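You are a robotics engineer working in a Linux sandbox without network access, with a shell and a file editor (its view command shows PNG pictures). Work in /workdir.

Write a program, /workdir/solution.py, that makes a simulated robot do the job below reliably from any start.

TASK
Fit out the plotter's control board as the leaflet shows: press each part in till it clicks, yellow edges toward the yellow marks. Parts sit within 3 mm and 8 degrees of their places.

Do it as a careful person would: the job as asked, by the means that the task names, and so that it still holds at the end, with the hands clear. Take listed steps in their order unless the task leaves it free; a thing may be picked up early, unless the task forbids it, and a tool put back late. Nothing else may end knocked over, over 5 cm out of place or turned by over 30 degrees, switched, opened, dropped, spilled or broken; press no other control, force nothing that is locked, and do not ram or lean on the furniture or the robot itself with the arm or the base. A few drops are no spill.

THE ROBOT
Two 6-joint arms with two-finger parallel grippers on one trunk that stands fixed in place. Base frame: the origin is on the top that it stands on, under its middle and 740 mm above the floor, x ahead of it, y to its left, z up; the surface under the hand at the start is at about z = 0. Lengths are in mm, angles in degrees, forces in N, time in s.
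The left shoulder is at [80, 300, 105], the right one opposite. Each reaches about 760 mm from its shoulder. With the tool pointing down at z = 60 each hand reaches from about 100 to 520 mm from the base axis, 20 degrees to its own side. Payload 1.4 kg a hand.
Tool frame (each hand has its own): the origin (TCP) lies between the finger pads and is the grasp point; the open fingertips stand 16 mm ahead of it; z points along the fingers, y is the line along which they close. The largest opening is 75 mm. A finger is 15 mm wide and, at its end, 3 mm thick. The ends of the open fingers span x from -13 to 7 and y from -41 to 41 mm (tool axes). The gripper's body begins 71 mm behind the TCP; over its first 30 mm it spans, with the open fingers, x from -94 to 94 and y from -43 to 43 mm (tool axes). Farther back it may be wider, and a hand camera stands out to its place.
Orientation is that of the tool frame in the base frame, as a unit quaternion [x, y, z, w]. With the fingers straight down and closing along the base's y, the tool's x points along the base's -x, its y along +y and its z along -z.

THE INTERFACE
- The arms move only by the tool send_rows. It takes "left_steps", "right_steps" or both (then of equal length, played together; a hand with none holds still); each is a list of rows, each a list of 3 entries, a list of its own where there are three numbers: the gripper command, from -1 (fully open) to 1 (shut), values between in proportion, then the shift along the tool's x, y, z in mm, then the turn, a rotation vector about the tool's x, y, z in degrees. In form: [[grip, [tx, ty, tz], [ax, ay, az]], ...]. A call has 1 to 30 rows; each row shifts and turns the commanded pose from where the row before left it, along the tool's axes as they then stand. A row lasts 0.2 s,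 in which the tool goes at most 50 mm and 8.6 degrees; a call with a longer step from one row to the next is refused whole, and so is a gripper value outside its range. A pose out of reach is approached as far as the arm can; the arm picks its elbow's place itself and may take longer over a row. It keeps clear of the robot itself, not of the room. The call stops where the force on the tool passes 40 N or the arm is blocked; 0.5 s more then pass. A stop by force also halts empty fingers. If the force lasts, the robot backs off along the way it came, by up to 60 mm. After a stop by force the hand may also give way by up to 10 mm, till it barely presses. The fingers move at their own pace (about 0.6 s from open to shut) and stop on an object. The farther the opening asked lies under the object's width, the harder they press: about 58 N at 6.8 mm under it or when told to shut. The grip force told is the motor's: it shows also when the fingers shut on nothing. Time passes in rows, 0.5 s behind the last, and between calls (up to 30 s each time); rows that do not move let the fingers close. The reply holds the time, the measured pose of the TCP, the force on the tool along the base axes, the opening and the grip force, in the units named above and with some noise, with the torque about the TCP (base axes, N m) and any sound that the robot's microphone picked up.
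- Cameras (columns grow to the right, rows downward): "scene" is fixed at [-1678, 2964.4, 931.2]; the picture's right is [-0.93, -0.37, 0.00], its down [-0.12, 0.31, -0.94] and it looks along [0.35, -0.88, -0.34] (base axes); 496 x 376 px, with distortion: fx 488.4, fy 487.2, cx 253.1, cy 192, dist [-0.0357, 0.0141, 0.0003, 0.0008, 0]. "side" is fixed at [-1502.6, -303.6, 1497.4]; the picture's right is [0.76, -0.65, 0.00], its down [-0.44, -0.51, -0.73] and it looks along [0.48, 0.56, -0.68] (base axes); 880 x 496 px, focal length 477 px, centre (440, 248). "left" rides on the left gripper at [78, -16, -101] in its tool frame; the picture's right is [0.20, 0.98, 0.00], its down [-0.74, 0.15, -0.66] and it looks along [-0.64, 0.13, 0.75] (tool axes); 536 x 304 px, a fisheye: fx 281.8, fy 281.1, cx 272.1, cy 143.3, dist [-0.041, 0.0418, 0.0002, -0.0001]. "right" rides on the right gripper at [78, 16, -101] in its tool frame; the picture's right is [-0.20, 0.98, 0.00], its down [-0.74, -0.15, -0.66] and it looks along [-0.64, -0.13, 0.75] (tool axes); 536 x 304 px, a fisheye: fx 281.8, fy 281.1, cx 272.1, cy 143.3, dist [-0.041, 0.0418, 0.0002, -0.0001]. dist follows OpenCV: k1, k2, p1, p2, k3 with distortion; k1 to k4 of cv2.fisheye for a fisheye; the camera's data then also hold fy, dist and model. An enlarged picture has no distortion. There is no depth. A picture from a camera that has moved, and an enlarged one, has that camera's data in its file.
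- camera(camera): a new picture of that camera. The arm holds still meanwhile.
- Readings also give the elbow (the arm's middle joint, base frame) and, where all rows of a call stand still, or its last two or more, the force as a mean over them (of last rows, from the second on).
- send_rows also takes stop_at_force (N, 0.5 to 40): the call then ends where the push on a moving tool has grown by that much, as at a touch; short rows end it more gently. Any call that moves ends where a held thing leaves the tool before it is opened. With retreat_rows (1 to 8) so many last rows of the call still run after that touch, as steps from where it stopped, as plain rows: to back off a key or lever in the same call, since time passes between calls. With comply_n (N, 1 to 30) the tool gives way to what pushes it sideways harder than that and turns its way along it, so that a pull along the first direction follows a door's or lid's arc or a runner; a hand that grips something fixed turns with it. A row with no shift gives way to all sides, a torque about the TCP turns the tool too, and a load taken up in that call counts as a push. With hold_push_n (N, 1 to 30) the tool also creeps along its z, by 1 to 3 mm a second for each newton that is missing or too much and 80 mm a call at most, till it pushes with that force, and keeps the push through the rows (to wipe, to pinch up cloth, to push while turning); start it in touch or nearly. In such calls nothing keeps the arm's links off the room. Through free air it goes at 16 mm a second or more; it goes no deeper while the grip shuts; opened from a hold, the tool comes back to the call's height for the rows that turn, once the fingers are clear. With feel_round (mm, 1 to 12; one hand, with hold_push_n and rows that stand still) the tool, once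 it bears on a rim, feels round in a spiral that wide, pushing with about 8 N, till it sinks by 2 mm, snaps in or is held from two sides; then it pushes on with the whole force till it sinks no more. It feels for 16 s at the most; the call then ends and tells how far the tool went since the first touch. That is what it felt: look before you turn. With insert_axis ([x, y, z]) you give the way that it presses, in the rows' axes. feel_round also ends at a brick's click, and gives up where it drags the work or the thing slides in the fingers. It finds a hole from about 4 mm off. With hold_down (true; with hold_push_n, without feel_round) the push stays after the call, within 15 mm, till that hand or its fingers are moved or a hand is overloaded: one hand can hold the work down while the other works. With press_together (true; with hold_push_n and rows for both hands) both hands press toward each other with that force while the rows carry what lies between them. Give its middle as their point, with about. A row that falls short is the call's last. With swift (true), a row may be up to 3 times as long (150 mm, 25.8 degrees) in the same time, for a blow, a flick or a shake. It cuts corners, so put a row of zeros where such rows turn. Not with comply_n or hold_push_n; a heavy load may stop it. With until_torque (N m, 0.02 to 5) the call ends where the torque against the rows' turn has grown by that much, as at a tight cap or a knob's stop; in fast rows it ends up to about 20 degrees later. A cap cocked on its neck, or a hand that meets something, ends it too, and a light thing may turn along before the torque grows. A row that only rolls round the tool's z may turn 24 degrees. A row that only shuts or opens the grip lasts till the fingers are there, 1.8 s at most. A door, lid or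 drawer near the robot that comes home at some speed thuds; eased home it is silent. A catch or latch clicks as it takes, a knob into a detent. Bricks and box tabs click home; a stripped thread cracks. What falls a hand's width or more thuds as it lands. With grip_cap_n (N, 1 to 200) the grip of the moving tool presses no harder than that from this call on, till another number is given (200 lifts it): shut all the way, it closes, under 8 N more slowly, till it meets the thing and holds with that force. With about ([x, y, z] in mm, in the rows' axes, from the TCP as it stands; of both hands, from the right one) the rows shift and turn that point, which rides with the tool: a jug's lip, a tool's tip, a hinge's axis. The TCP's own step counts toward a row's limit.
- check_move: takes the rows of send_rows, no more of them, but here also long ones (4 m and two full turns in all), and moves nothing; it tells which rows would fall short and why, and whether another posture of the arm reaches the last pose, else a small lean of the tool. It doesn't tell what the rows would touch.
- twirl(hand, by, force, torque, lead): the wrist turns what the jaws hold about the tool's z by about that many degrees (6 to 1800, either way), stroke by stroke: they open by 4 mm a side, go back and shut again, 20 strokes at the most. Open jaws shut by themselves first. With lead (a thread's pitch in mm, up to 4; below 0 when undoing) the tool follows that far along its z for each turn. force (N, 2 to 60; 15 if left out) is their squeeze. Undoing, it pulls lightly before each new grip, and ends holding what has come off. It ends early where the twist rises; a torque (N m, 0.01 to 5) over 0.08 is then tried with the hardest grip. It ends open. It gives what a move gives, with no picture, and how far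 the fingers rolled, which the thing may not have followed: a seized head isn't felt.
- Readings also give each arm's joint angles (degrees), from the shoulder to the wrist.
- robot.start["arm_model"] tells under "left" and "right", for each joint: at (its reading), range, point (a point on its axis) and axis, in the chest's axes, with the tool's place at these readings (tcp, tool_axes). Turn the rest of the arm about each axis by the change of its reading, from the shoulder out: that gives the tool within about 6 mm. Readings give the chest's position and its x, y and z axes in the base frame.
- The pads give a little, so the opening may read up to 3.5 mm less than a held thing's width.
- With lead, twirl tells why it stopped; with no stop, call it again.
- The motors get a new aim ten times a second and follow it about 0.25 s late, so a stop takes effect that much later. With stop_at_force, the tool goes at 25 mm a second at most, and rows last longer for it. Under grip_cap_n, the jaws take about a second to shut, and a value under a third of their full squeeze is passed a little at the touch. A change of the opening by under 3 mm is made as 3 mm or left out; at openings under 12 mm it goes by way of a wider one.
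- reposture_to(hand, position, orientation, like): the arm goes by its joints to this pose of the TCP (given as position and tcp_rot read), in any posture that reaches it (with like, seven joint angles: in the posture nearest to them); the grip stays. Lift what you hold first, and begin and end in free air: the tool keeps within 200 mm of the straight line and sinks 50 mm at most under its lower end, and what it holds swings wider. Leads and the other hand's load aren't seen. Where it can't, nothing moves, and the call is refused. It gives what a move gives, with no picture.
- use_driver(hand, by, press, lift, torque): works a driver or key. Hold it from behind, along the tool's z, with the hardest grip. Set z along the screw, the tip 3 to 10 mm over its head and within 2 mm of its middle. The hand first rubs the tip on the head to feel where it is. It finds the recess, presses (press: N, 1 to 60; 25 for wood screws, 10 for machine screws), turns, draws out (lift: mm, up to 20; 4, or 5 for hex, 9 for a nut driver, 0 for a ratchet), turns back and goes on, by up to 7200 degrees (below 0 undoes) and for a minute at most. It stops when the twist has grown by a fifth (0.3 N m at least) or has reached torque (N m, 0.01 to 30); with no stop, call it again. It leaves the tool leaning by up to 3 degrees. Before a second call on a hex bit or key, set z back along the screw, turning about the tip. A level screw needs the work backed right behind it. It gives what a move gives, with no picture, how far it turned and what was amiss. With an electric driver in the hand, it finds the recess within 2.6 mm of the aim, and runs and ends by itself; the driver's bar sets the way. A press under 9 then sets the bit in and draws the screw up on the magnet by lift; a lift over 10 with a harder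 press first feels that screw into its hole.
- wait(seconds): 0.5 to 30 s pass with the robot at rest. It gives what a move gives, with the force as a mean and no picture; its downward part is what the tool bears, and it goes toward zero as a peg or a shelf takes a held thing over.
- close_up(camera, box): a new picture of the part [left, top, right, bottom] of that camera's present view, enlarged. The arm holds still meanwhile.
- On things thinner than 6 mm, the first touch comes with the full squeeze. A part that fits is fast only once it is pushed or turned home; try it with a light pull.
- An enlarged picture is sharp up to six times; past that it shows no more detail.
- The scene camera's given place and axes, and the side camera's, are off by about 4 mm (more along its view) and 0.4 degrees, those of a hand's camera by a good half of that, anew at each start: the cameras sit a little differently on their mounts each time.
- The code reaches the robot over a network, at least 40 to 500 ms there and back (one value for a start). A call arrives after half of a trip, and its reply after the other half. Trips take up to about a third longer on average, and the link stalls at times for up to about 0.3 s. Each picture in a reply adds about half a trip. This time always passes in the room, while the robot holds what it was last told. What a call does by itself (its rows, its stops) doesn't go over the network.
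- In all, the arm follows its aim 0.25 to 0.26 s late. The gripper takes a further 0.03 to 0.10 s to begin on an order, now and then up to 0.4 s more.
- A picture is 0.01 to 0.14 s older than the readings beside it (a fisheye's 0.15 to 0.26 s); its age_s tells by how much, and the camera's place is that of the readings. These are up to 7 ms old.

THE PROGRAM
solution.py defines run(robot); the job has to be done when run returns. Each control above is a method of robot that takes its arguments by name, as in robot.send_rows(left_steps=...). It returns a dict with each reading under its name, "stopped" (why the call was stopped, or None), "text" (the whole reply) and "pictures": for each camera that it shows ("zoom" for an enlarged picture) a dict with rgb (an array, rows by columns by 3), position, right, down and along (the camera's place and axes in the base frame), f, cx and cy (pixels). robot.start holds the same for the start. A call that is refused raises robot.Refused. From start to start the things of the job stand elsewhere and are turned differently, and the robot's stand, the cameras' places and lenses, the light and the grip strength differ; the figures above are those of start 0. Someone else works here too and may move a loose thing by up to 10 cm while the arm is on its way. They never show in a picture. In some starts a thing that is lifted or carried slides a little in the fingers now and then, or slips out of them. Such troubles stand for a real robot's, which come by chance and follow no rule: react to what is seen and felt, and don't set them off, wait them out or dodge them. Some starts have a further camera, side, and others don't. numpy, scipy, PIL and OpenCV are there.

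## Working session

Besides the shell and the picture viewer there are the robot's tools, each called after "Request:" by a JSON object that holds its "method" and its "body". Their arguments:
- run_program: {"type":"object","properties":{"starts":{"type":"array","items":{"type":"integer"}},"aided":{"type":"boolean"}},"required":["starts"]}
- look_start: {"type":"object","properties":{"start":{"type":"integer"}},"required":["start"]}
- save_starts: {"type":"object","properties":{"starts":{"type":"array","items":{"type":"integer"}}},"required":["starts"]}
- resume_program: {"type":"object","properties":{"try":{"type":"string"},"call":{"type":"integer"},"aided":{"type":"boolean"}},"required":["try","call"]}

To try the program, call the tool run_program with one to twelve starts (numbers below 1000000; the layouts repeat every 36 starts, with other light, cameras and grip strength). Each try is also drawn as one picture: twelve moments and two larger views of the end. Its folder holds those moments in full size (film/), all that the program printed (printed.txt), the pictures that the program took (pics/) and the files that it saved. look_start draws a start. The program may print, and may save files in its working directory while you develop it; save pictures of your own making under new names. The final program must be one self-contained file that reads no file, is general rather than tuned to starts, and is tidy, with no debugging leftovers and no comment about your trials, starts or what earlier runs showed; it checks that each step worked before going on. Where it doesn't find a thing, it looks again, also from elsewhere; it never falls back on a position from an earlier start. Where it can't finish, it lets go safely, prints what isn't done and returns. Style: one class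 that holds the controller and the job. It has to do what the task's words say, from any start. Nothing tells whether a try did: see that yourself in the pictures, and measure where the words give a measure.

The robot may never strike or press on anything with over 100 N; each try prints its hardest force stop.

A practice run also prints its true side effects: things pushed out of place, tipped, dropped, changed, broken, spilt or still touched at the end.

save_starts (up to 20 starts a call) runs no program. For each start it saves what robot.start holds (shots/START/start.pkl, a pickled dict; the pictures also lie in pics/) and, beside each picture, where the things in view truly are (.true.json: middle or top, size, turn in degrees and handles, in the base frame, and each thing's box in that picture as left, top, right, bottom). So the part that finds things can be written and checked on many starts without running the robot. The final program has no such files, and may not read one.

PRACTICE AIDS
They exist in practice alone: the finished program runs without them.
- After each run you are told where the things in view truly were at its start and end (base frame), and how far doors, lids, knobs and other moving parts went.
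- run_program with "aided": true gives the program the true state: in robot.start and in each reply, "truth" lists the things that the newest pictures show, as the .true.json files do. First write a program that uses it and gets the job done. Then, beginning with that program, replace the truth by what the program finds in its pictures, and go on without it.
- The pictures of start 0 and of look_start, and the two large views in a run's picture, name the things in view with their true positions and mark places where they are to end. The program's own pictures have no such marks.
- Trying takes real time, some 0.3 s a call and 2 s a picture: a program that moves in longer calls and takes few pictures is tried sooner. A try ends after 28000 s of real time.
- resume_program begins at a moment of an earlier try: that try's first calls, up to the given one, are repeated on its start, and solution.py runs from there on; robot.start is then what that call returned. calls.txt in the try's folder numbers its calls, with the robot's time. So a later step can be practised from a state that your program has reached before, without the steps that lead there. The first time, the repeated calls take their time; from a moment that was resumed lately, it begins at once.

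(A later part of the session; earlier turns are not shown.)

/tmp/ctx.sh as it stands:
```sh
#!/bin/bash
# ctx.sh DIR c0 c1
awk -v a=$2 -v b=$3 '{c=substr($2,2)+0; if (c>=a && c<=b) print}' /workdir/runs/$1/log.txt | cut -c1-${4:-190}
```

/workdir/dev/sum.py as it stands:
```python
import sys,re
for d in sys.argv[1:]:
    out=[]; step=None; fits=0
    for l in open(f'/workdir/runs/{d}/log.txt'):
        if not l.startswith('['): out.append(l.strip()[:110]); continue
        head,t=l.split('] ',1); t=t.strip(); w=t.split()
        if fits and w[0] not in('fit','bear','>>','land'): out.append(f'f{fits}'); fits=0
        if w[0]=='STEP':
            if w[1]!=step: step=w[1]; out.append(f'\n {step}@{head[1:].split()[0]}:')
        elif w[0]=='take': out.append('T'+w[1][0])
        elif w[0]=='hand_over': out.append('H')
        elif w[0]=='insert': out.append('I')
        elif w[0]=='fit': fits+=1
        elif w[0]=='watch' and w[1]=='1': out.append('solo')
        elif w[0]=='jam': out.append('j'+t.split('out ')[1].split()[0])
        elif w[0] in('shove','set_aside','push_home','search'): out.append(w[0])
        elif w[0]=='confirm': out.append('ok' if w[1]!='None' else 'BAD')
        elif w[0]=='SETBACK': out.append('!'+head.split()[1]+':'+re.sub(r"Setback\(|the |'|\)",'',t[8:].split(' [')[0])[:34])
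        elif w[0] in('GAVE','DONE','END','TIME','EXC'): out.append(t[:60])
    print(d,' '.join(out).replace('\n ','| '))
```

Request:
{"method": "run_program", "body": {"starts": [3,7,8,9,10,14,15,17,18,19], "aided": true}}

```text
start 3: the program ran to its end; ended at 3457 s after 1657 calls; force stops 3, the hardest at 40 N; side effects: none; picture: runs/042_start3/film.png
truly, at the start (base frame, mm): controller module middle [293.0, 189.0, 9.0], turned 95.0 degrees; display module middle [349.0, -134.0, 8.0], turned -106.0 degrees; stepper driver module middle [344.0, 160.0, 11.0], turned 89.0 degrees; stepper driver module middle [437.0, 378.0, 13.0], turned 147.0 degrees; relay middle [398.0, -153.0, 8.0], turned 11.0 degrees; motor plug middle [413.0, -331.0, 7.0], turned 6.0 degrees; motor plug middle [307.0, -62.0, 21.0], turned 27.0 degrees; motor plug middle [462.0, -158.0, 7.0], turned 176.0 degrees; power plug middle [445.0, 37.0, 6.0], turned -70.0 degrees; menu knob middle [462.0, 129.0, 9.0], turned 111.0 degrees; parts holder middle [315.0, 300.0, 8.0], turned -90.0 degrees; parts holder middle [315.0, -240.0, 8.0], turned -90.0 degrees; leaflet middle [638.0, 63.0, 133.0], turned -95.0 degrees
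truly, at the end (base frame, mm): controller module middle [283.0, 96.0, 30.0], turned -90.0 degrees; display module middle [285.0, 18.0, 29.0], turned -90.0 degrees; stepper driver module middle [331.0, 20.0, 33.0], turned -90.0 degrees; purple fuse middle [106.0, 309.0, 2.0], turned 88.0 degrees; relay middle [331.0, -60.0, 36.0], turned -90.0 degrees; motor plug middle [377.0, 110.0, 31.0], turned -90.0 degrees; motor plug middle [377.0, 20.0, 31.0], turned -90.0 degrees; motor plug middle [377.0, 65.0, 31.0], turned -90.0 degrees; power plug middle [377.0, -36.0, 31.0], turned -89.0 degrees; menu knob middle [283.0, -50.0, 35.0], turned 40.0 degrees; parts holder middle [315.0, 300.0, 8.0], turned -90.0 degrees; parts holder middle [315.0, -240.0, 8.0], turned -90.0 degrees

start 7: the program ran to its end; ended at 6864 s after 2405 calls; force stops 0; side effects: board relay0 is still touched; picture: runs/042_start7/film.png
truly, at the start (base frame, mm): controller module middle [245.0, 208.0, 14.0], turned -54.0 degrees; display module middle [243.0, -263.0, 8.0], turned 77.0 degrees; stepper driver module middle [409.0, 23.0, 13.0], turned 4.0 degrees; stepper driver module middle [437.0, -35.0, 13.0], turned 42.0 degrees; stepper driver module middle [23.0, 83.0, 13.0], turned -148.0 degrees; purple fuse middle [484.0, 212.0, 2.0], turned -12.0 degrees; relay middle [462.0, -166.0, 8.0], turned 135.0 degrees; motor plug middle [412.0, -352.0, 7.0], turned -22.0 degrees; motor plug middle [337.0, -255.0, 9.0], turned 118.0 degrees; motor plug middle [419.0, -253.0, 7.0], turned 54.0 degrees; power plug middle [341.0, -136.0, 21.0], turned 161.0 degrees; menu knob middle [410.0, -180.0, 9.0], turned -57.0 degrees; parts holder middle [265.0, -390.0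, 8.0], turned -90.0 degrees; leaflet middle [602.0, -213.0, 133.0], turned -91.0 degrees; parts holder middle [251.0, 142.0, 8.0], turned -90.0 degrees
truly, at the end (base frame, mm): controller module middle [233.0, -54.0, 30.0], turned -90.0 degrees; display module middle [235.0, -132.0, 29.0], turned -90.0 degrees; stepper driver module middle [281.0, -40.0, 33.0], turned -90.0 degrees; stepper driver module middle [281.0, -85.0, 33.0], turned -90.0 degrees; stepper driver module middle [281.0, -130.0, 33.0], turned -90.0 degrees; purple fuse middle [281.0, -170.0, 30.0], turned -90.0 degrees; relay middle [505.0, -174.0, 84.0], turned -102.0 degrees; motor plug middle [412.0, -352.0, 7.0], turned -22.0 degrees; motor plug middle [337.0, -255.0, 9.0], turned 118.0 degrees; motor plug middle [419.0, -253.0, 7.0], turned 54.0 degrees; power plug middle [395.0, -122.0, 7.0], turned 111.0 degrees; menu knob middle [410.0, -180.0, 9.0], turned -57.0 degrees; leaflet middle [602.0, -213.0, 133.0], turned -91.0 degrees; parts holder middle [265.0, -390.0, 8.0], turned -90.0 degrees; parts holder middle [251.0, 143.0, 8.0], turned -90.0 degrees

start 8: the program ran to its end; ended at 6870 s after 1723 calls; force stops 1, the hardest at 40 N; side effects: none; picture: runs/042_start8/film.png
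truly, at the start (base frame, mm): controller module middle [399.0, 101.0, 9.0], turned 105.0 degrees; display module middle [454.0, -125.0, 8.0], turned -50.0 degrees; stepper driver module middle [419.0, -43.0, 13.0], turned 76.0 degrees; stepper driver module middle [415.0, 229.0, 13.0], turned -40.0 degrees; stepper driver module middle [334.0, 441.0, 13.0], turned 123.0 degrees; purple fuse middle [373.0, 178.0, 2.0], turned -13.0 degrees; relay middle [386.0, -164.0, 8.0], turned 19.0 degrees; motor plug middle [346.0, 42.0, 21.0], turned 27.0 degrees; motor plug middle [398.0, -262.0, 7.0], turned 114.0 degrees; motor plug middle [307.0, 69.0, 21.0], turned -85.0 degrees; power plug middle [356.0, -87.0, 11.0], turned 68.0 degrees; menu knob middle [230.0, -366.0, 9.0], turned 15.0 degrees; parts holder middle [265.0, 300.0, 8.0], turned -90.0 degrees; parts holder middle [265.0, -240.0, 8.0], turned -90.0 degrees; leaflet middle [611.0, 98.0, 133.0], turned -91.0 degrees
truly, at the end (base frame, mm): controller module middle [233.0, 96.0, 30.0], turned -90.0 degrees; display module middle [235.0, 18.0, 29.0], turned -90.0 degrees; stepper driver module middle [281.0, 110.0, 33.0], turned -90.0 degrees; stepper driver module middle [281.0, 65.0, 33.0], turned -90.0 degrees; purple fuse middle [281.0, -20.0, 30.0], turned -90.0 degrees; relay middle [281.0, -60.0, 36.0], turned -90.0 degrees; motor plug middle [327.0, 20.0, 31.0], turned -90.0 degrees; motor plug middle [327.0, 110.0, 31.0], turned -90.0 degrees; motor plug middle [327.0, 65.0, 31.0], turned -90.0 degrees; power plug middle [327.0, -36.0, 31.0], turned -90.0 degrees; menu knob middle [233.0, -50.0, 35.0], turned 86.0 degrees; parts holder middle [265.0, 300.0, 8.0], turned -90.0 degrees; parts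 holder middle [265.0, -240.0, 8.0], turned -90.0 degrees

start 9: the program ran to its end; ended at 2308 s after 1443 calls; force stops 0; side effects: none; picture: runs/042_start9/film.png
truly, at the start (base frame, mm): display module middle [504.0, -308.0, 8.0], turned 10.0 degrees; stepper driver module middle [374.0, -47.0, 12.0], turned -6.0 degrees; stepper driver module middle [458.0, -77.0, 13.0], turned -136.0 degrees; stepper driver module middle [434.0, 95.0, 13.0], turned -121.0 degrees; purple fuse middle [396.0, 6.0, 2.0], turned -1.0 degrees; relay middle [338.0, -387.0, 16.0], turned -112.0 degrees; motor plug middle [452.0, -428.0, 7.0], turned -120.0 degrees; motor plug middle [302.0, -355.0, 12.0], turned 147.0 degrees; motor plug middle [399.0, -304.0, 8.0], turned -12.0 degrees; power plug middle [481.0, -180.0, 6.0], turned -153.0 degrees; menu knob middle [174.0, -489.0, 9.0], turned 10.0 degrees; parts holder middle [300.0, -407.0, 8.0], turned -97.0 degrees; parts holder middle [315.0, 100.0, 8.0], turned -90.0 degrees; leaflet middle [644.0, -116.0, 133.0], turned -92.0 degrees
truly, at the end (base frame, mm): controller module middle [283.0, -104.0, 30.0], turned -90.0 degrees; display module middle [505.0, -307.0, 8.0], turned 10.0 degrees; stepper driver module middle [331.0, -180.0, 33.0], turned -91.0 degrees; stepper driver module middle [331.0, -135.0, 33.0], turned -90.0 degrees; stepper driver module middle [331.0, -90.0, 33.0], turned -90.0 degrees; purple fuse middle [331.0, -220.0, 30.0], turned -90.0 degrees; relay middle [331.0, -260.0, 36.0], turned -90.0 degrees; motor plug middle [377.0, -90.0, 31.0], turned -90.0 degrees; motor plug middle [377.0, -135.0, 31.0], turned -90.0 degrees; motor plug middle [377.0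, -180.0, 31.0], turned -90.0 degrees; power plug middle [377.0, -236.0, 31.0], turned -90.0 degrees; menu knob middle [283.0, -250.0, 35.0], turned 167.0 degrees; parts holder middle [300.0, -407.0, 8.0], turned -97.0 degrees; parts holder middle [315.0, 100.0, 8.0], turned -90.0 degrees

start 10: the program ran to its end; ended at 7470 s after 1928 calls; force stops 1, the hardest at 40 N; side effects: none; picture: runs/042_start10/film.png
truly, at the start (base frame, mm): controller module middle [404.0, 102.0, 20.0], turned 176.0 degrees; stepper driver module middle [382.0, 281.0, 13.0], turned 146.0 degrees; stepper driver module middle [266.0, 170.0, 10.0], turned 121.0 degrees; stepper driver module middle [302.0, 420.0, 7.0], turned 53.0 degrees; purple fuse middle [405.0, 203.0, 2.0], turned 36.0 degrees; relay middle [321.0, -278.0, 24.0], turned 88.0 degrees; motor plug middle [490.0, -354.0, 7.0], turned 145.0 degrees; motor plug middle [454.0, -88.0, 7.0], turned 149.0 degrees; motor plug middle [310.0, 27.0, 21.0], turned 79.0 degrees; power plug middle [453.0, -241.0, 6.0], turned 87.0 degrees; menu knob middle [460.0, -7.0, 9.0], turned -61.0 degrees; parts holder middle [311.0, -218.0, 8.0], turned -102.0 degrees; parts holder middle [233.0, 332.0, 8.0], turned -108.0 degrees; leaflet middle [613.0, 122.0, 133.0], turned -83.0 degrees
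truly, at the end (base frame, mm): controller module middle [283.0, 96.0, 30.0], turned -90.0 degrees; display module middle [285.0, 18.0, 29.0], turned -90.0 degrees; stepper driver module middle [331.0, 65.0, 33.0], turned -90.0 degrees; stepper driver module middle [331.0, 110.0, 33.0], turned -90.0 degrees; stepper driver module middle [331.0, 20.0, 33.0], turned -90.0 degrees; purple fuse middle [331.0, -20.0, 30.0], turned -90.0 degrees; relay middle [331.0, -60.0, 36.0], turned -90.0 degrees; motor plug middle [377.0, 65.0, 31.0], turned -90.0 degrees; motor plug middle [377.0, 110.0, 31.0], turned -90.0 degrees; motor plug middle [377.0, 20.0, 31.0], turned -90.0 degrees; power plug middle [377.0, -36.0, 31.0], turned -90.0 degrees; menu knob middle [283.0, -50.0, 35.0], turned 9.0 degrees; parts holder middle [233.0, 332.0, 8.0], turned -108.0 degrees; parts holder middle [311.0, -218.0, 8.0], turned -102.0 degrees

start 14: the program ran to its end; ended at 3577 s after 1386 calls; force stops 1, the hardest at 40 N; side effects: none; picture: runs/042_start14/film.png
truly, at the start (base frame, mm): controller module middle [351.0, 260.0, 12.0], turned -6.0 degrees; display module middle [165.0, 10.0, 8.0], turned -97.0 degrees; stepper driver module middle [475.0, -149.0, 13.0], turned 21.0 degrees; stepper driver module middle [224.0, 221.0, 12.0], turned 121.0 degrees; purple fuse middle [388.0, 105.0, 2.0], turned 169.0 degrees; relay middle [220.0, -178.0, 10.0], turned 130.0 degrees; motor plug middle [447.0, 78.0, 7.0], turned -130.0 degrees; motor plug middle [317.0, -144.0, 21.0], turned 133.0 degrees; motor plug middle [265.0, -277.0, 8.0], turned -131.0 degrees; power plug middle [441.0, -372.0, 6.0], turned 91.0 degrees; parts holder middle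 [278.0, 235.0, 8.0], turned -84.0 degrees; parts holder middle [289.0, -387.0, 8.0], turned -102.0 degrees; leaflet middle [607.0, -142.0, 133.0], turned -87.0 degrees
truly, at the end (base frame, mm): controller module middle [283.0, -4.0, 30.0], turned -90.0 degrees; display module middle [285.0, -82.0, 29.0], turned -90.0 degrees; stepper driver module middle [331.0, -35.0, 33.0], turned -90.0 degrees; stepper driver module middle [331.0, -80.0, 33.0], turned -90.0 degrees; stepper driver module middle [331.0, 10.0, 33.0], turned -90.0 degrees; purple fuse middle [331.0, -120.0, 30.0], turned -90.0 degrees; relay middle [331.0, -160.0, 36.0], turned -89.0 degrees; motor plug middle [377.0, -35.0, 31.0], turned -90.0 degrees; motor plug middle [377.0, -80.0, 31.0], turned -90.0 degrees; motor plug middle [377.0, 10.0, 31.0], turned -90.0 degrees; power plug middle [377.0, -136.0, 31.0], turned -90.0 degrees; menu knob middle [283.0, -150.0, 35.0], turned 39.0 degrees; parts holder middle [289.0, -387.0, 8.0], turned -102.0 degrees; parts holder middle [278.0, 235.0, 8.0], turned -84.0 degrees

start 15: the program ran to its end; ended at 2926 s after 1413 calls; force stops 1, the hardest at 40 N; side effects: none; picture: runs/042_start15/film.png
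truly, at the start (base frame, mm): controller module middle [453.0, 53.0, 9.0], turned -63.0 degrees; display module middle [400.0, 138.0, 19.0], turned 128.0 degrees; stepper driver module middle [411.0, 483.0, 13.0], turned 39.0 degrees; stepper driver module middle [214.0, 358.0, 12.0], turned -178.0 degrees; purple fuse middle [330.0, 456.0, 2.0], turned -53.0 degrees; relay middle [436.0, -297.0, 8.0], turned 137.0 degrees; motor plug middle [447.0, 221.0, 7.0], turned -14.0 degrees; motor plug middle [303.0, -8.0, 9.0], turned -117.0 degrees; motor plug middle [243.0, -219.0, 12.0], turned 133.0 degrees; menu knob middle [402.0, -164.0, 9.0], turned 53.0 degrees; parts holder middle [294.0, -144.0, 8.0], turned -87.0 degrees; parts holder middle [211.0, 387.0, 8.0], turned -90.0 degrees; leaflet middle [621.0, 81.0, 133.0], turned -102.0 degrees
truly, at the end (base frame, mm): controller module middle [283.0, 196.0, 30.0], turned -90.0 degrees; display module middle [285.0, 118.0, 29.0], turned -90.0 degrees; stepper driver module middle [331.0, 165.0, 33.0], turned -90.0 degrees; stepper driver module middle [331.0, 120.0, 33.0], turned -90.0 degrees; stepper driver module middle [331.0, 210.0, 33.0], turned -90.0 degrees; purple fuse middle [331.0, 80.0, 30.0], turned -90.0 degrees; relay middle [331.0, 40.0, 36.0], turned -90.0 degrees; motor plug middle [377.0, 120.0, 31.0], turned -90.0 degrees; motor plug middle [377.0, 210.0, 31.0], turned -90.0 degrees; motor plug middle [377.0, 165.0, 31.0], turned -90.0 degrees; power plug middle [377.0, 64.0, 31.0], turned -90.0 degrees; menu knob middle [283.0, 50.0, 35.0], turned 88.0 degrees; parts holder middle [211.0, 387.0, 8.0], turned -90.0 degrees; parts holder middle [294.0, -144.0, 8.0], turned -87.0 degrees

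start 17: the program ran to its end; ended at 8723 s after 1964 calls; force stops 0; side effects: none; picture: runs/042_start17/film.png
truly, at the start (base frame, mm): controller module middle [451.0, -43.0, 9.0], turned -20.0 degrees; display module middle [249.0, 68.0, 19.0], turned -117.0 degrees; stepper driver module middle [437.0, 208.0, 13.0], turned 59.0 degrees; stepper driver module middle [311.0, 394.0, 13.0], turned -7.0 degrees; purple fuse middle [374.0, 250.0, 7.0], turned -136.0 degrees; relay middle [467.0, -128.0, 8.0], turned -144.0 degrees; motor plug middle [304.0, 47.0, 21.0], turned -98.0 degrees; motor plug middle [393.0, -59.0, 21.0], turned -39.0 degrees; motor plug middle [462.0, -197.0, 7.0], turned 65.0 degrees; power plug middle [342.0, -98.0, 21.0], turned -47.0 degrees; parts holder middle [315.0, 250.0, 8.0], turned -90.0 degrees; parts holder middle [315.0, -290.0, 8.0], turned -90.0 degrees; leaflet middle [639.0, -115.0, 133.0], turned -85.0 degrees
truly, at the end (base frame, mm): controller module middle [283.0, 46.0, 30.0], turned -90.0 degrees; display module middle [285.0, -32.0, 29.0], turned -90.0 degrees; stepper driver module middle [331.0, -30.0, 33.0], turned -90.0 degrees; stepper driver module middle [331.0, 60.0, 33.0], turned -90.0 degrees; purple fuse middle [331.0, -70.0, 30.0], turned -90.0 degrees; relay middle [331.0, -110.0, 36.0], turned -90.0 degrees; motor plug middle [377.0, 60.0, 31.0], turned -90.0 degrees; motor plug middle [377.0, 15.0, 31.0], turned -91.0 degrees; motor plug middle [377.0, -30.0, 31.0], turned -91.0 degrees; power plug middle [377.0, -86.0, 31.0], turned -91.0 degrees; menu knob middle [283.0, -100.0, 35.0], turned 5.0 degrees; parts holder middle [315.0, -290.0, 8.0], turned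 -90.0 degrees; parts holder middle [315.0, 250.0, 8.0], turned -90.0 degrees

start 18: the program ran to its end; ended at 2716 s after 1369 calls; force stops 1, the hardest at 40 N; side effects: none; picture: runs/042_start18/film.png
truly, at the start (base frame, mm): controller module middle [419.0, 135.0, 9.0], turned 53.0 degrees; display module middle [452.0, -324.0, 8.0], turned 141.0 degrees; stepper driver module middle [420.0, -142.0, 10.0], turned -2.0 degrees; stepper driver module middle [294.0, 91.0, 13.0], turned 43.0 degrees; stepper driver module middle [367.0, 399.0, 13.0], turned 31.0 degrees; relay middle [471.0, -178.0, 8.0], turned -173.0 degrees; motor plug middle [282.0, -51.0, 21.0], turned 66.0 degrees; motor plug middle [390.0, -508.0, 7.0], turned 84.0 degrees; menu knob middle [453.0, -257.0, 9.0], turned 105.0 degrees; parts holder middle [315.0, -340.0, 8.0], turned -90.0 degrees; parts holder middle [315.0, 200.0, 8.0], turned -90.0 degrees; leaflet middle [647.0, -195.0, 133.0], turned -94.0 degrees
truly, at the end (base frame, mm): controller module middle [283.0, -4.0, 30.0], turned -90.0 degrees; display module middle [285.0, -82.0, 29.0], turned -90.0 degrees; stepper driver module middle [331.0, -80.0, 33.0], turned -90.0 degrees; purple fuse middle [331.0, -120.0, 30.0], turned -90.0 degrees; relay middle [331.0, -160.0, 36.0], turned -90.0 degrees; motor plug middle [377.0, -80.0, 31.0], turned -90.0 degrees; motor plug middle [377.0, -35.0, 31.0], turned -90.0 degrees; motor plug middle [377.0, 10.0, 31.0], turned -90.0 degrees; power plug middle [377.0, -136.0, 31.0], turned -90.0 degrees; menu knob middle [283.0, -150.0, 35.0], turned -62.0 degrees; parts holder middle [315.0, -340.0, 8.0], turned -90.0 degrees; parts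 holder middle [315.0, 200.0, 8.0], turned -90.0 degrees

start 19: the program ran to its end; ended at 7537 s after 2632 calls; force stops 0; side effects: none; picture: runs/042_start19/film.png
truly, at the start (base frame, mm): controller module middle [414.0, 277.0, 9.0], turned 147.0 degrees; display module middle [296.0, -58.0, 15.0], turned -103.0 degrees; stepper driver module middle [444.0, 352.0, 13.0], turned -28.0 degrees; stepper driver module middle [273.0, 238.0, 23.0], turned 133.0 degrees; relay middle [179.0, -45.0, 8.0], turned -78.0 degrees; motor plug middle [313.0, -276.0, 7.0], turned -3.0 degrees; motor plug middle [235.0, 7.0, 7.0], turned 159.0 degrees; motor plug middle [149.0, -213.0, 7.0], turned -29.0 degrees; power plug middle [120.0, -87.0, 6.0], turned -136.0 degrees; menu knob middle [310.0, 13.0, 9.0], turned -178.0 degrees; leaflet middle [581.0, 247.0, 133.0], turned -88.0 degrees; parts holder middle [265.0, 450.0, 8.0], turned -90.0 degrees; parts holder middle [302.0, -115.0, 8.0], turned -90.0 degrees
truly, at the end (base frame, mm): controller module middle [233.0, 246.0, 30.0], turned -90.0 degrees; display module middle [235.0, 168.0, 29.0], turned -90.0 degrees; stepper driver module middle [281.0, 260.0, 33.0], turned -90.0 degrees; stepper driver module middle [256.0, 252.0, 23.0], turned 129.0 degrees; stepper driver module middle [224.0, 204.0, 23.0], turned 48.0 degrees; relay middle [179.0, -45.0, 8.0], turned -78.0 degrees; motor plug middle [313.0, -276.0, 7.0], turned -3.0 degrees; motor plug middle [235.0, 7.0, 7.0], turned 159.0 degrees; motor plug middle [149.0, -213.0, 7.0], turned -29.0 degrees; power plug middle [120.0, -87.0, 6.0], turned -136.0 degrees; menu knob middle [310.0, 13.0, 9.0], turned -178.0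 degrees; parts holder middle [265.0, 450.0, 8.0], turned -90.0 degrees; leaflet middle [581.0, 247.0, 133.0], turned -88.0 degrees; parts holder middle [302.0, -114.0, 8.0], turned -90.0 degrees
```

```bash
cd /workdir; sort -k4 -n /tmp/mem.log | tail -2; python3 dev/sum.py 042_start{3,7,8,9,10,14,15,17,18,19} | sed 's/[0-9]*@[0-9]*: T[lr] \(H \)\?I f[0-9] ok | //g' | cut -c1-2300
```

```text
13:58:13 Mem: 3984 2338 1240 13 679 1646
13:56:13 Mem: 3984 2347 1245 13 664 1636
042_start3 search | 0@246: j27.9 j22.1 j16.0 j9.6 search j10.0 !c242:motor plug does not yield j11.4 search j8.7 !c290:fingers do not get down beside par j9.2 j8.9 search j9.2 !c367:fingers do not get down beside par j9.0 !c385:fingers do not get down beside par j9.1 search j8.6 search j9.0 search j8.8 search j8.2 !c552:motor plug does not yield search j8.7 search j8.1 !c619:motor plug does not yield search j8.6 !c647:motor plug does not yield search j8.9 search j7.8 search Tl I f2 ok | 5@2648: shove search shove !c1136:fuse is out of reach shove !c1138:fuse is out of reach shove !c1140:fuse is out of reach shove !c1142:fuse is out of reach shove !c1144:fuse is out of reach shove search search !c1216:no fuse is to be found GAVE UP 5 | 11@3379: Tl I f3 ok DONE [0, 1, 2, 3, 4, 6, 7, 8, 9, 10, 11] END cpu 266 real 3257 mem 276
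042_start7 search | 0@250: j14.8 j13.1 j11.3 j8.2 j4.7 search Tl I solo f4 ok | 3@1581: Tr !c505:part is not where it was search Tr H I f2 ok | 4@1755: shove !c600:stepper is out of reach shove !c602:stepper is out of reach shove search Tl H I f2 ok | 6@2040: Tr !c769:fingers did not shut on part search search !c1202:no relay is to be found search !c1442:no relay is to be found search !c1774:no relay is to be found search !c2104:no relay is to be found search !c2405:no relay is to be found TIME UP END cpu 1422 real 7384 mem 403
042_start8 search | 0@221: j14.3 j11.2 j7.6 search j47.4 j49.5 j47.9 j47.0 j49.4 j47.0 j43.0 j42.1 j47.5 j44.9 j42.7 j38.6 j34.5 j30.6 !c566:motor plug does not yield j29.4 j26.2 j22.2 !c643:motor plug does not yield j22.3 j17.7 !c688:fingers do not get down beside par j17.6 j14.0 !c731:fingers do not get down beside par j13.9 j10.6 j6.8 search Tl H I solo f3 ok | 11@6800: Tr I f2 ok DONE [0, 1, 2, 3, 4, 5, 6, 7, 8, 9, 10, 11] END cpu 220 real 5323 mem 251
042_start9 search | 1@290: shove search Tr !c212:part is not where it was search shove !c249:display is out of reach shove !c251:display is out of reach Tr !c266:fingers did not shut on part search Tl !c328:part is not where it was search shove !c357:display is out of reach shove !c359:display is out of reach shove !c361:display is out of reach GAVE UP 1 | 3@849: Tl !c461:fingers did not shut on part search Tl H I f2 ok | 4@1006: Tr !c574:fingers did not shut on part search Tl !c614:fingers did not shut on part search Tl !c646:fingers did not shut on part search Tl H I f2 ok | 5@1296: Tr set_aside search Tl H I f3 ok | 6@1459: Tr H H I f2 ok | 7@1576: Tr H H I f2 ok | 8@1718: Tr H H I f2 ok | 9@1838: Tr H H I f3 ok | 10@1981: Tr set_aside search Tr H H I f2 ok | 11@2161: Tr !c1377:part is not where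 it was search Tr I f2 ok DONE [0, 2, 3, 4, 5, 6, 7, 8, 9, 10, 11] END cpu 334 real 2519 mem 327
042_start10 search | 0@409: j14.6 j9.8 j7.3 j5.4 search j64.9 !c328:fingers do not get down beside par j65.0 j63.8 j66.0 j59.8 !c436:fingers do not get down beside par j61.2 j66.0 !c482:fingers do not get down beside par j66.1 !c500:fingers do not get down beside par j66.2 j61.3 j66.3 j69.1 j63.2 j63.1 j59.1 j52.1 j46.3 j41.8 j41.2 !c807:motor plug does not yield j41.0 j37.6 j32.9 j27.2 j23.6 j19.4 j15.3 j9.9 j5.7 Tl I f2 ok | 3@6494: Tl H !c1252:fingers did not shut on part H I f2 ok | 5@6700: Tl H H I f3 ok | 7@6982: Tl !c1565:part is not where it was search Tr H I f2 ok | 11@7404: Tr I f2 ok DONE [0, 1, 2, 3, 4, 5, 6, 7, 8, 9, 10, 11] END cpu 284 real 5561 mem 264
042_start14 search | 0@266: j47.6 j44.2 j39.0 j35.0 j30.2 j24.2 j17.9 j12.1 j10.6 j7.7 j5.2 !c370:part is not where it was search Tl I f2 ok | 4@2346: Tl !c628:fingers did not shut on part search Tl !c653:fingers did not shut on part search Tl !c677:fingers did not shut on part search Tr H I f2 ok | 9@3032: Tr H H I f4 ok | 10@3228: Tr H !c1222:fingers did not shut on part H I f3 ok | 11@3386: Tr I !c1298:arm was stopped on its way I !c1300:part has left fingers search Tl H I f2 ok DONE [0, 1, 2, 3, 4, 5, 6, 7, 8, 9, 10, 11] END cpu 215 real 3155 mem 266
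042_start15 search | 0@227: j15.1 !c119:fingers do not get down beside par j15.1 j16.3 !c162:fingers do not get down beside par j16.4 !c180:fingers do not get down beside par j16.5 j14.5 j12.0 !c252:fingers do not get down beside par j12.3 j9.9 j7.4 !c315:display does not yield j6.5 search Tr H I f2 ok | 1@1386: Tl H H I f3 ok | 3@1678: Tl H !c663:fingers did not shut on part H I f4 ok | 9@2506: Tl H H I f2 ok | 10@2659: Tr !c1264:part is not where it was search Tl H H I f3 ok | 11@2847: Tr I f2 ok DONE [0, 1, 2, 3, 4, 5, 6, 7, 8, 9, 10, 11] END cpu 182 real 2796 mem 250
042_start17 search | 0@289: j14.4 j11.7 search j7.3 search j-1.5 search j16.3 j14.5 j10.4 j5.5 search j40.5 j38.3 j35.3 !c472:power plug does not yield j34.3 j30.5 j25.1 j19.8 j15.3 j12.6 j10.9 j8.5 j4.6 search j4.8 search j56.3 j50.5 j45.1 j39.6 j34.2 j29.1 j24.2 j20.0 j15.1 j11.3 j6.3 search Tr !c1100:part is not where it was search Tr I f2 ok | 11@8647: Tr I f2 ok DONE [0, 1, 2, 3, 4, 5, 6, 7, 8, 9, 10, 11] END cpu 249 real 6092 mem 255
042_start18 search | 0@212: j38.4 j32.9 j26.8 j20.9 j17.6 j12.9 j9.4 j5.1 search Tl I f2 ok | 6@1978: Tr H H I f2 ok | 10@2458: shove !c1200:power plug is out of reach shove !c1202:power plug is out of reach shove search Tr H I f3 ok | 11@2648: Tr I f3 ok DONE [0, 1, 2, 3, 4, 5, 6, 7, 8, 9, 10, 11] END cpu 193 real 2653 mem 267
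042_start19 search | 1@418: Tl !c212:part is not where it was search Tl I f2 ok | 2@701: Tl H set_aside search Tl I f2 ok | 3@1091: search !c638:no stepper is to be found search !c715:no stepper is to be found search !c780:no stepper is to be found search !c851:no stepper is to be found search !c933:no stepper is to be found search !c1010:no stepper is to be found search !c1090:no stepper is to be found search !c1177:no stepper is to be found search !c1259:no stepper is to be found search !c1316:no stepper is to be found search !c1377:no stepper is to be found search !c1445:no stepper is to be found search !c1518:no stepper is to be found GAVE UP 3 | 4@3388: search !c1588:no stepper is to be found search !c1657:no stepper is to be found search !c1744:no stepper is to be found search !c1806:no stepper is to be found search !c1909:no stepper is to be found search !c1967:no stepper is to be found search !c2065:no stepper is to be found search !c2171:no stepper is to be found j65.5 j66.4 j64.5 j63.5 !c2282:fingers do not get down beside par j63.5 j60.3 j55.7 j51.6 !c2373:fingers do not get down beside par !c2375:part is not where it was search search !c2520:no stepper is to be found search !c2574:no stepper is to be found search !c2632:no stepper is to be found TIME UP END cpu 1180 real 6603 mem 280
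```

```bash
cd /workdir; /tmp/ctx.sh 042_start3 1085 1200 200 | cut -c1-200 | head -50; grep -n "fuse" runs/042_start3/log.txt | head -5 | cut -c1-200; echo; grep "shove\|take.*fuse" runs/041_start3/log.txt | head -5 | cut -c1-200; echo; /tmp/ctx.sh 042_start7 750 830 200 | head -40
```

```text
[2639 c1091 v217]     land 9 astray 0.27 0.1,1.0 0.6,1.0 0.9,0.6 0.9,-0.3 0.4,-1.1 0.4,-1.5 -0.3,-2.0 -1.1,-2.1 -0.1,-0.1
[2639 c1093 v219]     fit b 0.86 0.88 p 0.84 rel [-0.1 -0.3  5.8] [-0.2  0.1  0.3] held [-0.   0.  -0.1] F [-0.8, -0.8, 5.4]
[2642 c1095 v219]     bear [ -0.  -0. -14.] [ 0.4 -0.3 -2.6] [-0.4, -1.3, 12.8]
[2642 c1097 v219]   >> heard: snap
[2644 c1097 v219]     bear [ -0.  -0. -22.] [-0.2 -0.3 -5.1] [1.6, 0.2, 19.4]
[2648 c1103 v220]   confirm 4 True fit 0.85 col 0.21 yel 57 sh 0.98 n611 d[3 4 1] tilt 0 yaw -90.0
[2648 c1103 v220] STEP 5 fuse cpu 172 real 2390
[2648 c1103 v220]   shove fuse [150 303   6] up[-0.  1.  0.] low 3.9 y1.0 | d[2 3 4] tilt 87 yaw 87.0
[2665 c1108 v220]     pokes left 2
[2668 c1110 v221]     track fit 0.91 col 0.72 yel 0 sh 1.00 n180 [ 0.3 -1.3 -1.2  0.2  0.1 -0.2]
[2687 c1125 v221] search (array([118.4, 306.1,   5.1]),)
[2693 c1127 v222] overlook left [205. 442. 299.]
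[2693 c1128 v223] examine [131. 315.  12.] ['fuse'] best 1.13 fuse [126 313   8] up[0.1 1.  0. ] low 5.0 y0.0 | d[ 2 10  6] tilt 87 yaw 82.0
[2704 c1132 v224]   study ok fuse [123 308   1] up[0. 1. 0.] low -1.6 y1.0 | d[-1  5 -1] tilt 87 yaw 82.0
[2704 c1132 v224] searched; missing {} holders [0, 1]
[2704 c1132 v224] STEP 5 fuse cpu 179 real 2435
[2704 c1132 v224]   shove fuse [123 308   1] up[0. 1. 0.] low -1.6 y1.0 | d[-1  5 -1] tilt 87 yaw 82.0
[2716 c1136 v224]   SETBACK Setback('the fuse is out of reach') ['fetch', 'shove']
[2716 c1136 v224] STEP 5 fuse cpu 183 real 2447
[2716 c1136 v224]   shove fuse [123 308   1] up[0. 1. 0.] low -1.6 y1.0 | d[-1  5 -1] tilt 87 yaw 82.0
[2722 c1138 v224]   SETBACK Setback('the fuse is out of reach') ['fetch', 'shove']
[2722 c1138 v224] STEP 5 fuse cpu 186 real 2454
[2722 c1138 v224]   shove fuse [123 308   1] up[0. 1. 0.] low -1.6 y1.0 | d[-1  5 -1] tilt 87 yaw 82.0
[2727 c1140 v224]     pokes left 1
[2727 c1140 v224]   SETBACK Setback('the fuse is out of reach') ['fetch', 'shove']
[2727 c1140 v224] STEP 5 fuse cpu 189 real 2460
[2727 c1140 v224]   shove fuse [123 308   1] up[0. 1. 0.] low -1.6 y1.0 | d[-1  5 -1] tilt 87 yaw 82.0
[2732 c1142 v224]     pokes left 1
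[2732 c1142 v224]   SETBACK Setback('the fuse is out of reach') ['fetch', 'shove']
[2732 c1142 v224] STEP 5 fuse cpu 193 real 2467
[2732 c1142 v224]   shove fuse [123 308   1] up[0. 1. 0.] low -1.6 y1.0 | d[-1  5 -1] tilt 87 yaw 82.0
[2737 c1144 v224]     pokes left 1
[2737 c1144 v224]   SETBACK Setback('the fuse is out of reach') ['fetch', 'shove']
[2737 c1144 v224] STEP 5 fuse cpu 197 real 2474
[2737 c1144 v224]   shove fuse [123 308   1] up[0. 1. 0.] low -1.6 y1.0 | d[-1  5 -1] tilt 87 yaw 82.0
[2742 c1146 v224]     pokes left 2
[2745 c1148 v225]     track fit 0.88 col -0.71 yel 0 sh 1.00 n170 [ 3.1 -0.7  3.3 -0.1 -0.1  0.3]
[2760 c1159 v225] search (array([107.9, 329.6,   4.2]),)
[2764 c1161 v226] overlook left [214. 283. 303.]
[2773 c1165 v227] overlook right [208. 143. 296.]
[2777 c1168 v228] overlook right [ 433. -249.  325.]
[2788 c1171 v229] overlook left [407. 215. 349.]
[2791 c1173 v230] overlook left [227.  78. 391.]
[2791 c1174 v231] examine [119. 312.  12.] ['fuse'] best 0.00 NONE d[-5  9 10] tilt 87 yaw 82.0
[2802 c1177 v232] overlook left [333. 481. 311.]
[2812 c1181 v233] overlook right [244. 103. 348.]
[2815 c1184 v234] overlook right [140. 130. 304.]
[2817 c1187 v235] overlook right [222. 124. 353.]
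[2828 c1191 v236] overlook left [133. 496. 300.]
[2828 c1192 v237] examine [116. 315.  12.] ['fuse'] best 1.00 NONE d[10  6 10] tilt 87 yaw 88.0
17:[141 c68 v30] examine [158. 303.  12.] ['fuse'] best 1.20 fuse [150 303   6] up[0. 1. 0.] low 3.3 y0.0 | d[2 3 4] tilt 87 yaw 87.0
18:[144 c70 v31]   study ok fuse [150 303   6] up[-0.  1.  0.] low 3.9 y1.0 | d[2 3 4] tilt 87 yaw 87.0
381:[2648 c1103 v220] STEP 5 fuse cpu 172 real 2390
382:[2648 c1103 v220]   shove fuse [150 303   6] up[-0.  1.  0.] low 3.9 y1.0 | d[2 3 4] tilt 87 yaw 87.0
387:[2693 c1128 v223] examine [131. 315.  12.] ['fuse'] best 1.13 fuse [126 313   8] up[0.1 1.  0. ] low 5.0 y0.0 | d[ 2 10  6] tilt 87 yaw 82.0

[3432 c1274 v266]   shove fuse [147 302   4] up[-0.  1.  0.] low 1.3 y1.0 | d[-1  2  2] tilt 87 yaw 87.0
[3492 c1301 v270]   shove fuse [171 270   1] up[-0. -1.  0.] low -1.1 y1.0 | d[ 0  3 -1] tilt 87 yaw 101.0
[3563 c1337 v275]   take left fuse [194 258   2] up[0. 1. 0.] low -0.7 y1.0 | d[-2  3  0] tilt 87 yaw 135.0 w 18.7 cost 23 down -1.00
[3631 c1372 v281]   take left fuse [172 141   4] up[ 0. -1.  0.] low 1.2 y1.0 | d[1 3 2] tilt 87 yaw 62.0 w 18.7 cost 140 down -1.00
[3682 c1396 v287]   take left fuse [445 260   3] up[0. 1. 0.] low 0.6 y1.0 | d[3 6 1] tilt 87 yaw 175.0 w 18.2 cost 85 down -1.00

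[2040 c753 v146]   confirm 5 True fit 0.80 col 0.37 yel 0 sh 1.00 n135 d[10  2  1] tilt 0 yaw -90.0
[2040 c753 v146] STEP 6 relay cpu 137 real 1915
[2040 c753 v146]   take right relay [ 472 -160    7] up[ 1.  0. -0.] low -1.1 y2.5 | d[10  6 -1] tilt 90 yaw 135.0 w 25.2 cost 79 down -0.86
[2052 c758 v147]     track fit 0.65 col 0.56 yel 62 sh 1.00 n298 [-1.4 -2.3  0.3  0.6 -0.6 -0. ]
[2054 c760 v148]     track fit 0.62 col -0.17 yel 78 sh 1.00 n302 [ 0.1 -0.1  0.3  0.2 -0.3 -0.2]
[2068 c769 v148]     clasp w 30.8/25.2 now 31.9 ov 10.7 err [0.3 0.2 0.3] sag [ 0.   0.   0.  -0.1  0.   0. ]
[2068 c769 v148]   SETBACK Setback('the fingers did not shut on the part') ['fetch', 'take', 'clasp']
[2070 c770 v148] search (array([ 470.6, -162.5,    7.3]),)
[2075 c772 v149] overlook right [ 177. -206.  331.]
[2087 c775 v150] overlook left [244. -28. 324.]
[2093 c777 v151] examine [137. 495.  12.] ['relay'] best 0.48 NONE d[ -86  642 -204] tilt 99 yaw -173.0
[2102 c780 v152] examine [278. -57.  30.] ['relay'] best 1.07 NONE d[ 14  46 -53] tilt 62 yaw -62.0
[2108 c782 v153] overlook right [ 498. -254.  363.]
[2115 c785 v154] examine [158. 495.  12.] ['relay'] best 0.62 NONE d[-106  598  -71] tilt 62 yaw -62.0
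[2123 c788 v155] overlook right [ 406. -221.  374.]
[2126 c790 v156] examine [ 497. -186.   12.] ['relay'] best 0.80 NONE d[ 37 -23   4] tilt 90 yaw -176.0
[2131 c792 v157] examine [ 464. -393.   12.] ['relay'] best 0.89 NONE d[ 11   9 -68] tilt 94 yaw -133.0
[2137 c794 v158] overlook right [283. -68. 322.]
[2141 c796 v159] examine [ 503. -207.   12.] ['relay'] best 0.70 NONE d[ 43 -44   4] tilt 90 yaw -176.0
[2149 c799 v160] examine [119. 507.  12.] ['relay'] best 0.62 NONE d[-145  610  -71] tilt 62 yaw -62.0
[2154 c801 v161] examine [137. 495.  12.] ['relay'] best 0.68 NONE d[-127  598  -71] tilt 62 yaw -62.0
[2164 c804 v162] overlook right [ 448. -331.  372.]
[2169 c806 v163] examine [ 62. -21.  12.] ['relay'] best 0.76 NONE d[-13  35 -58] tilt 90 yaw -56.0
[2169 c807 v164] examine [ 107. -222.   12.] ['relay'] best 0.00 NONE d[  32 -166  -57] tilt 90 yaw -56.0
[2175 c809 v165] examine [65.  0. 12.] ['relay'] best 0.90 NONE d[-31   0 -54] tilt 118 yaw -34.0
[2181 c811 v166] overlook right [ 477. -170.  356.]
[2185 c813 v167] examine [ 500. -186.   12.] ['relay'] best 0.85 NONE d[ 40 -23   4] tilt 90 yaw -176.0
[2191 c815 v168] examine [ 482. -201.   12.] ['relay'] best 0.90 relay [ 486 -216   22] up[-0.7  0.2  0.7] low 7.8 y1.0 | d[ -1  10 -51] tilt 97 yaw -99.0
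[2207 c821 v171]   study FAILED relay [ 481 -239    9] up[ 0.2  0.9 -0.4] low -9.3 y1.2 | d[ -6 -13 -64] tilt 97 yaw -99.0
[2207 c822 v172] examine [ 479. -198.   12.] ['relay'] best 0.91 relay [ 522 -184   14] up[-0.3  0.9  0.2] low 0.1 y1.0 | d[ 62 -21   6] tilt 90 yaw -176.0
[2224 c828 v175]   study FAILED relay [ 522 -184   14] up[-0.3  0.9  0.2] low 0.1 y1.0 | d[ 62 -21   6] tilt 90 yaw -176.0
[2230 c830 v176] examine [ 479. -198.   12.] ['relay'] best 0.93 relay [ 480 -216   11] up[-0.2  0.3  0.9] low -6.2 y1.0 | d[ 20 -53   3] tilt 90 yaw -176.0
```

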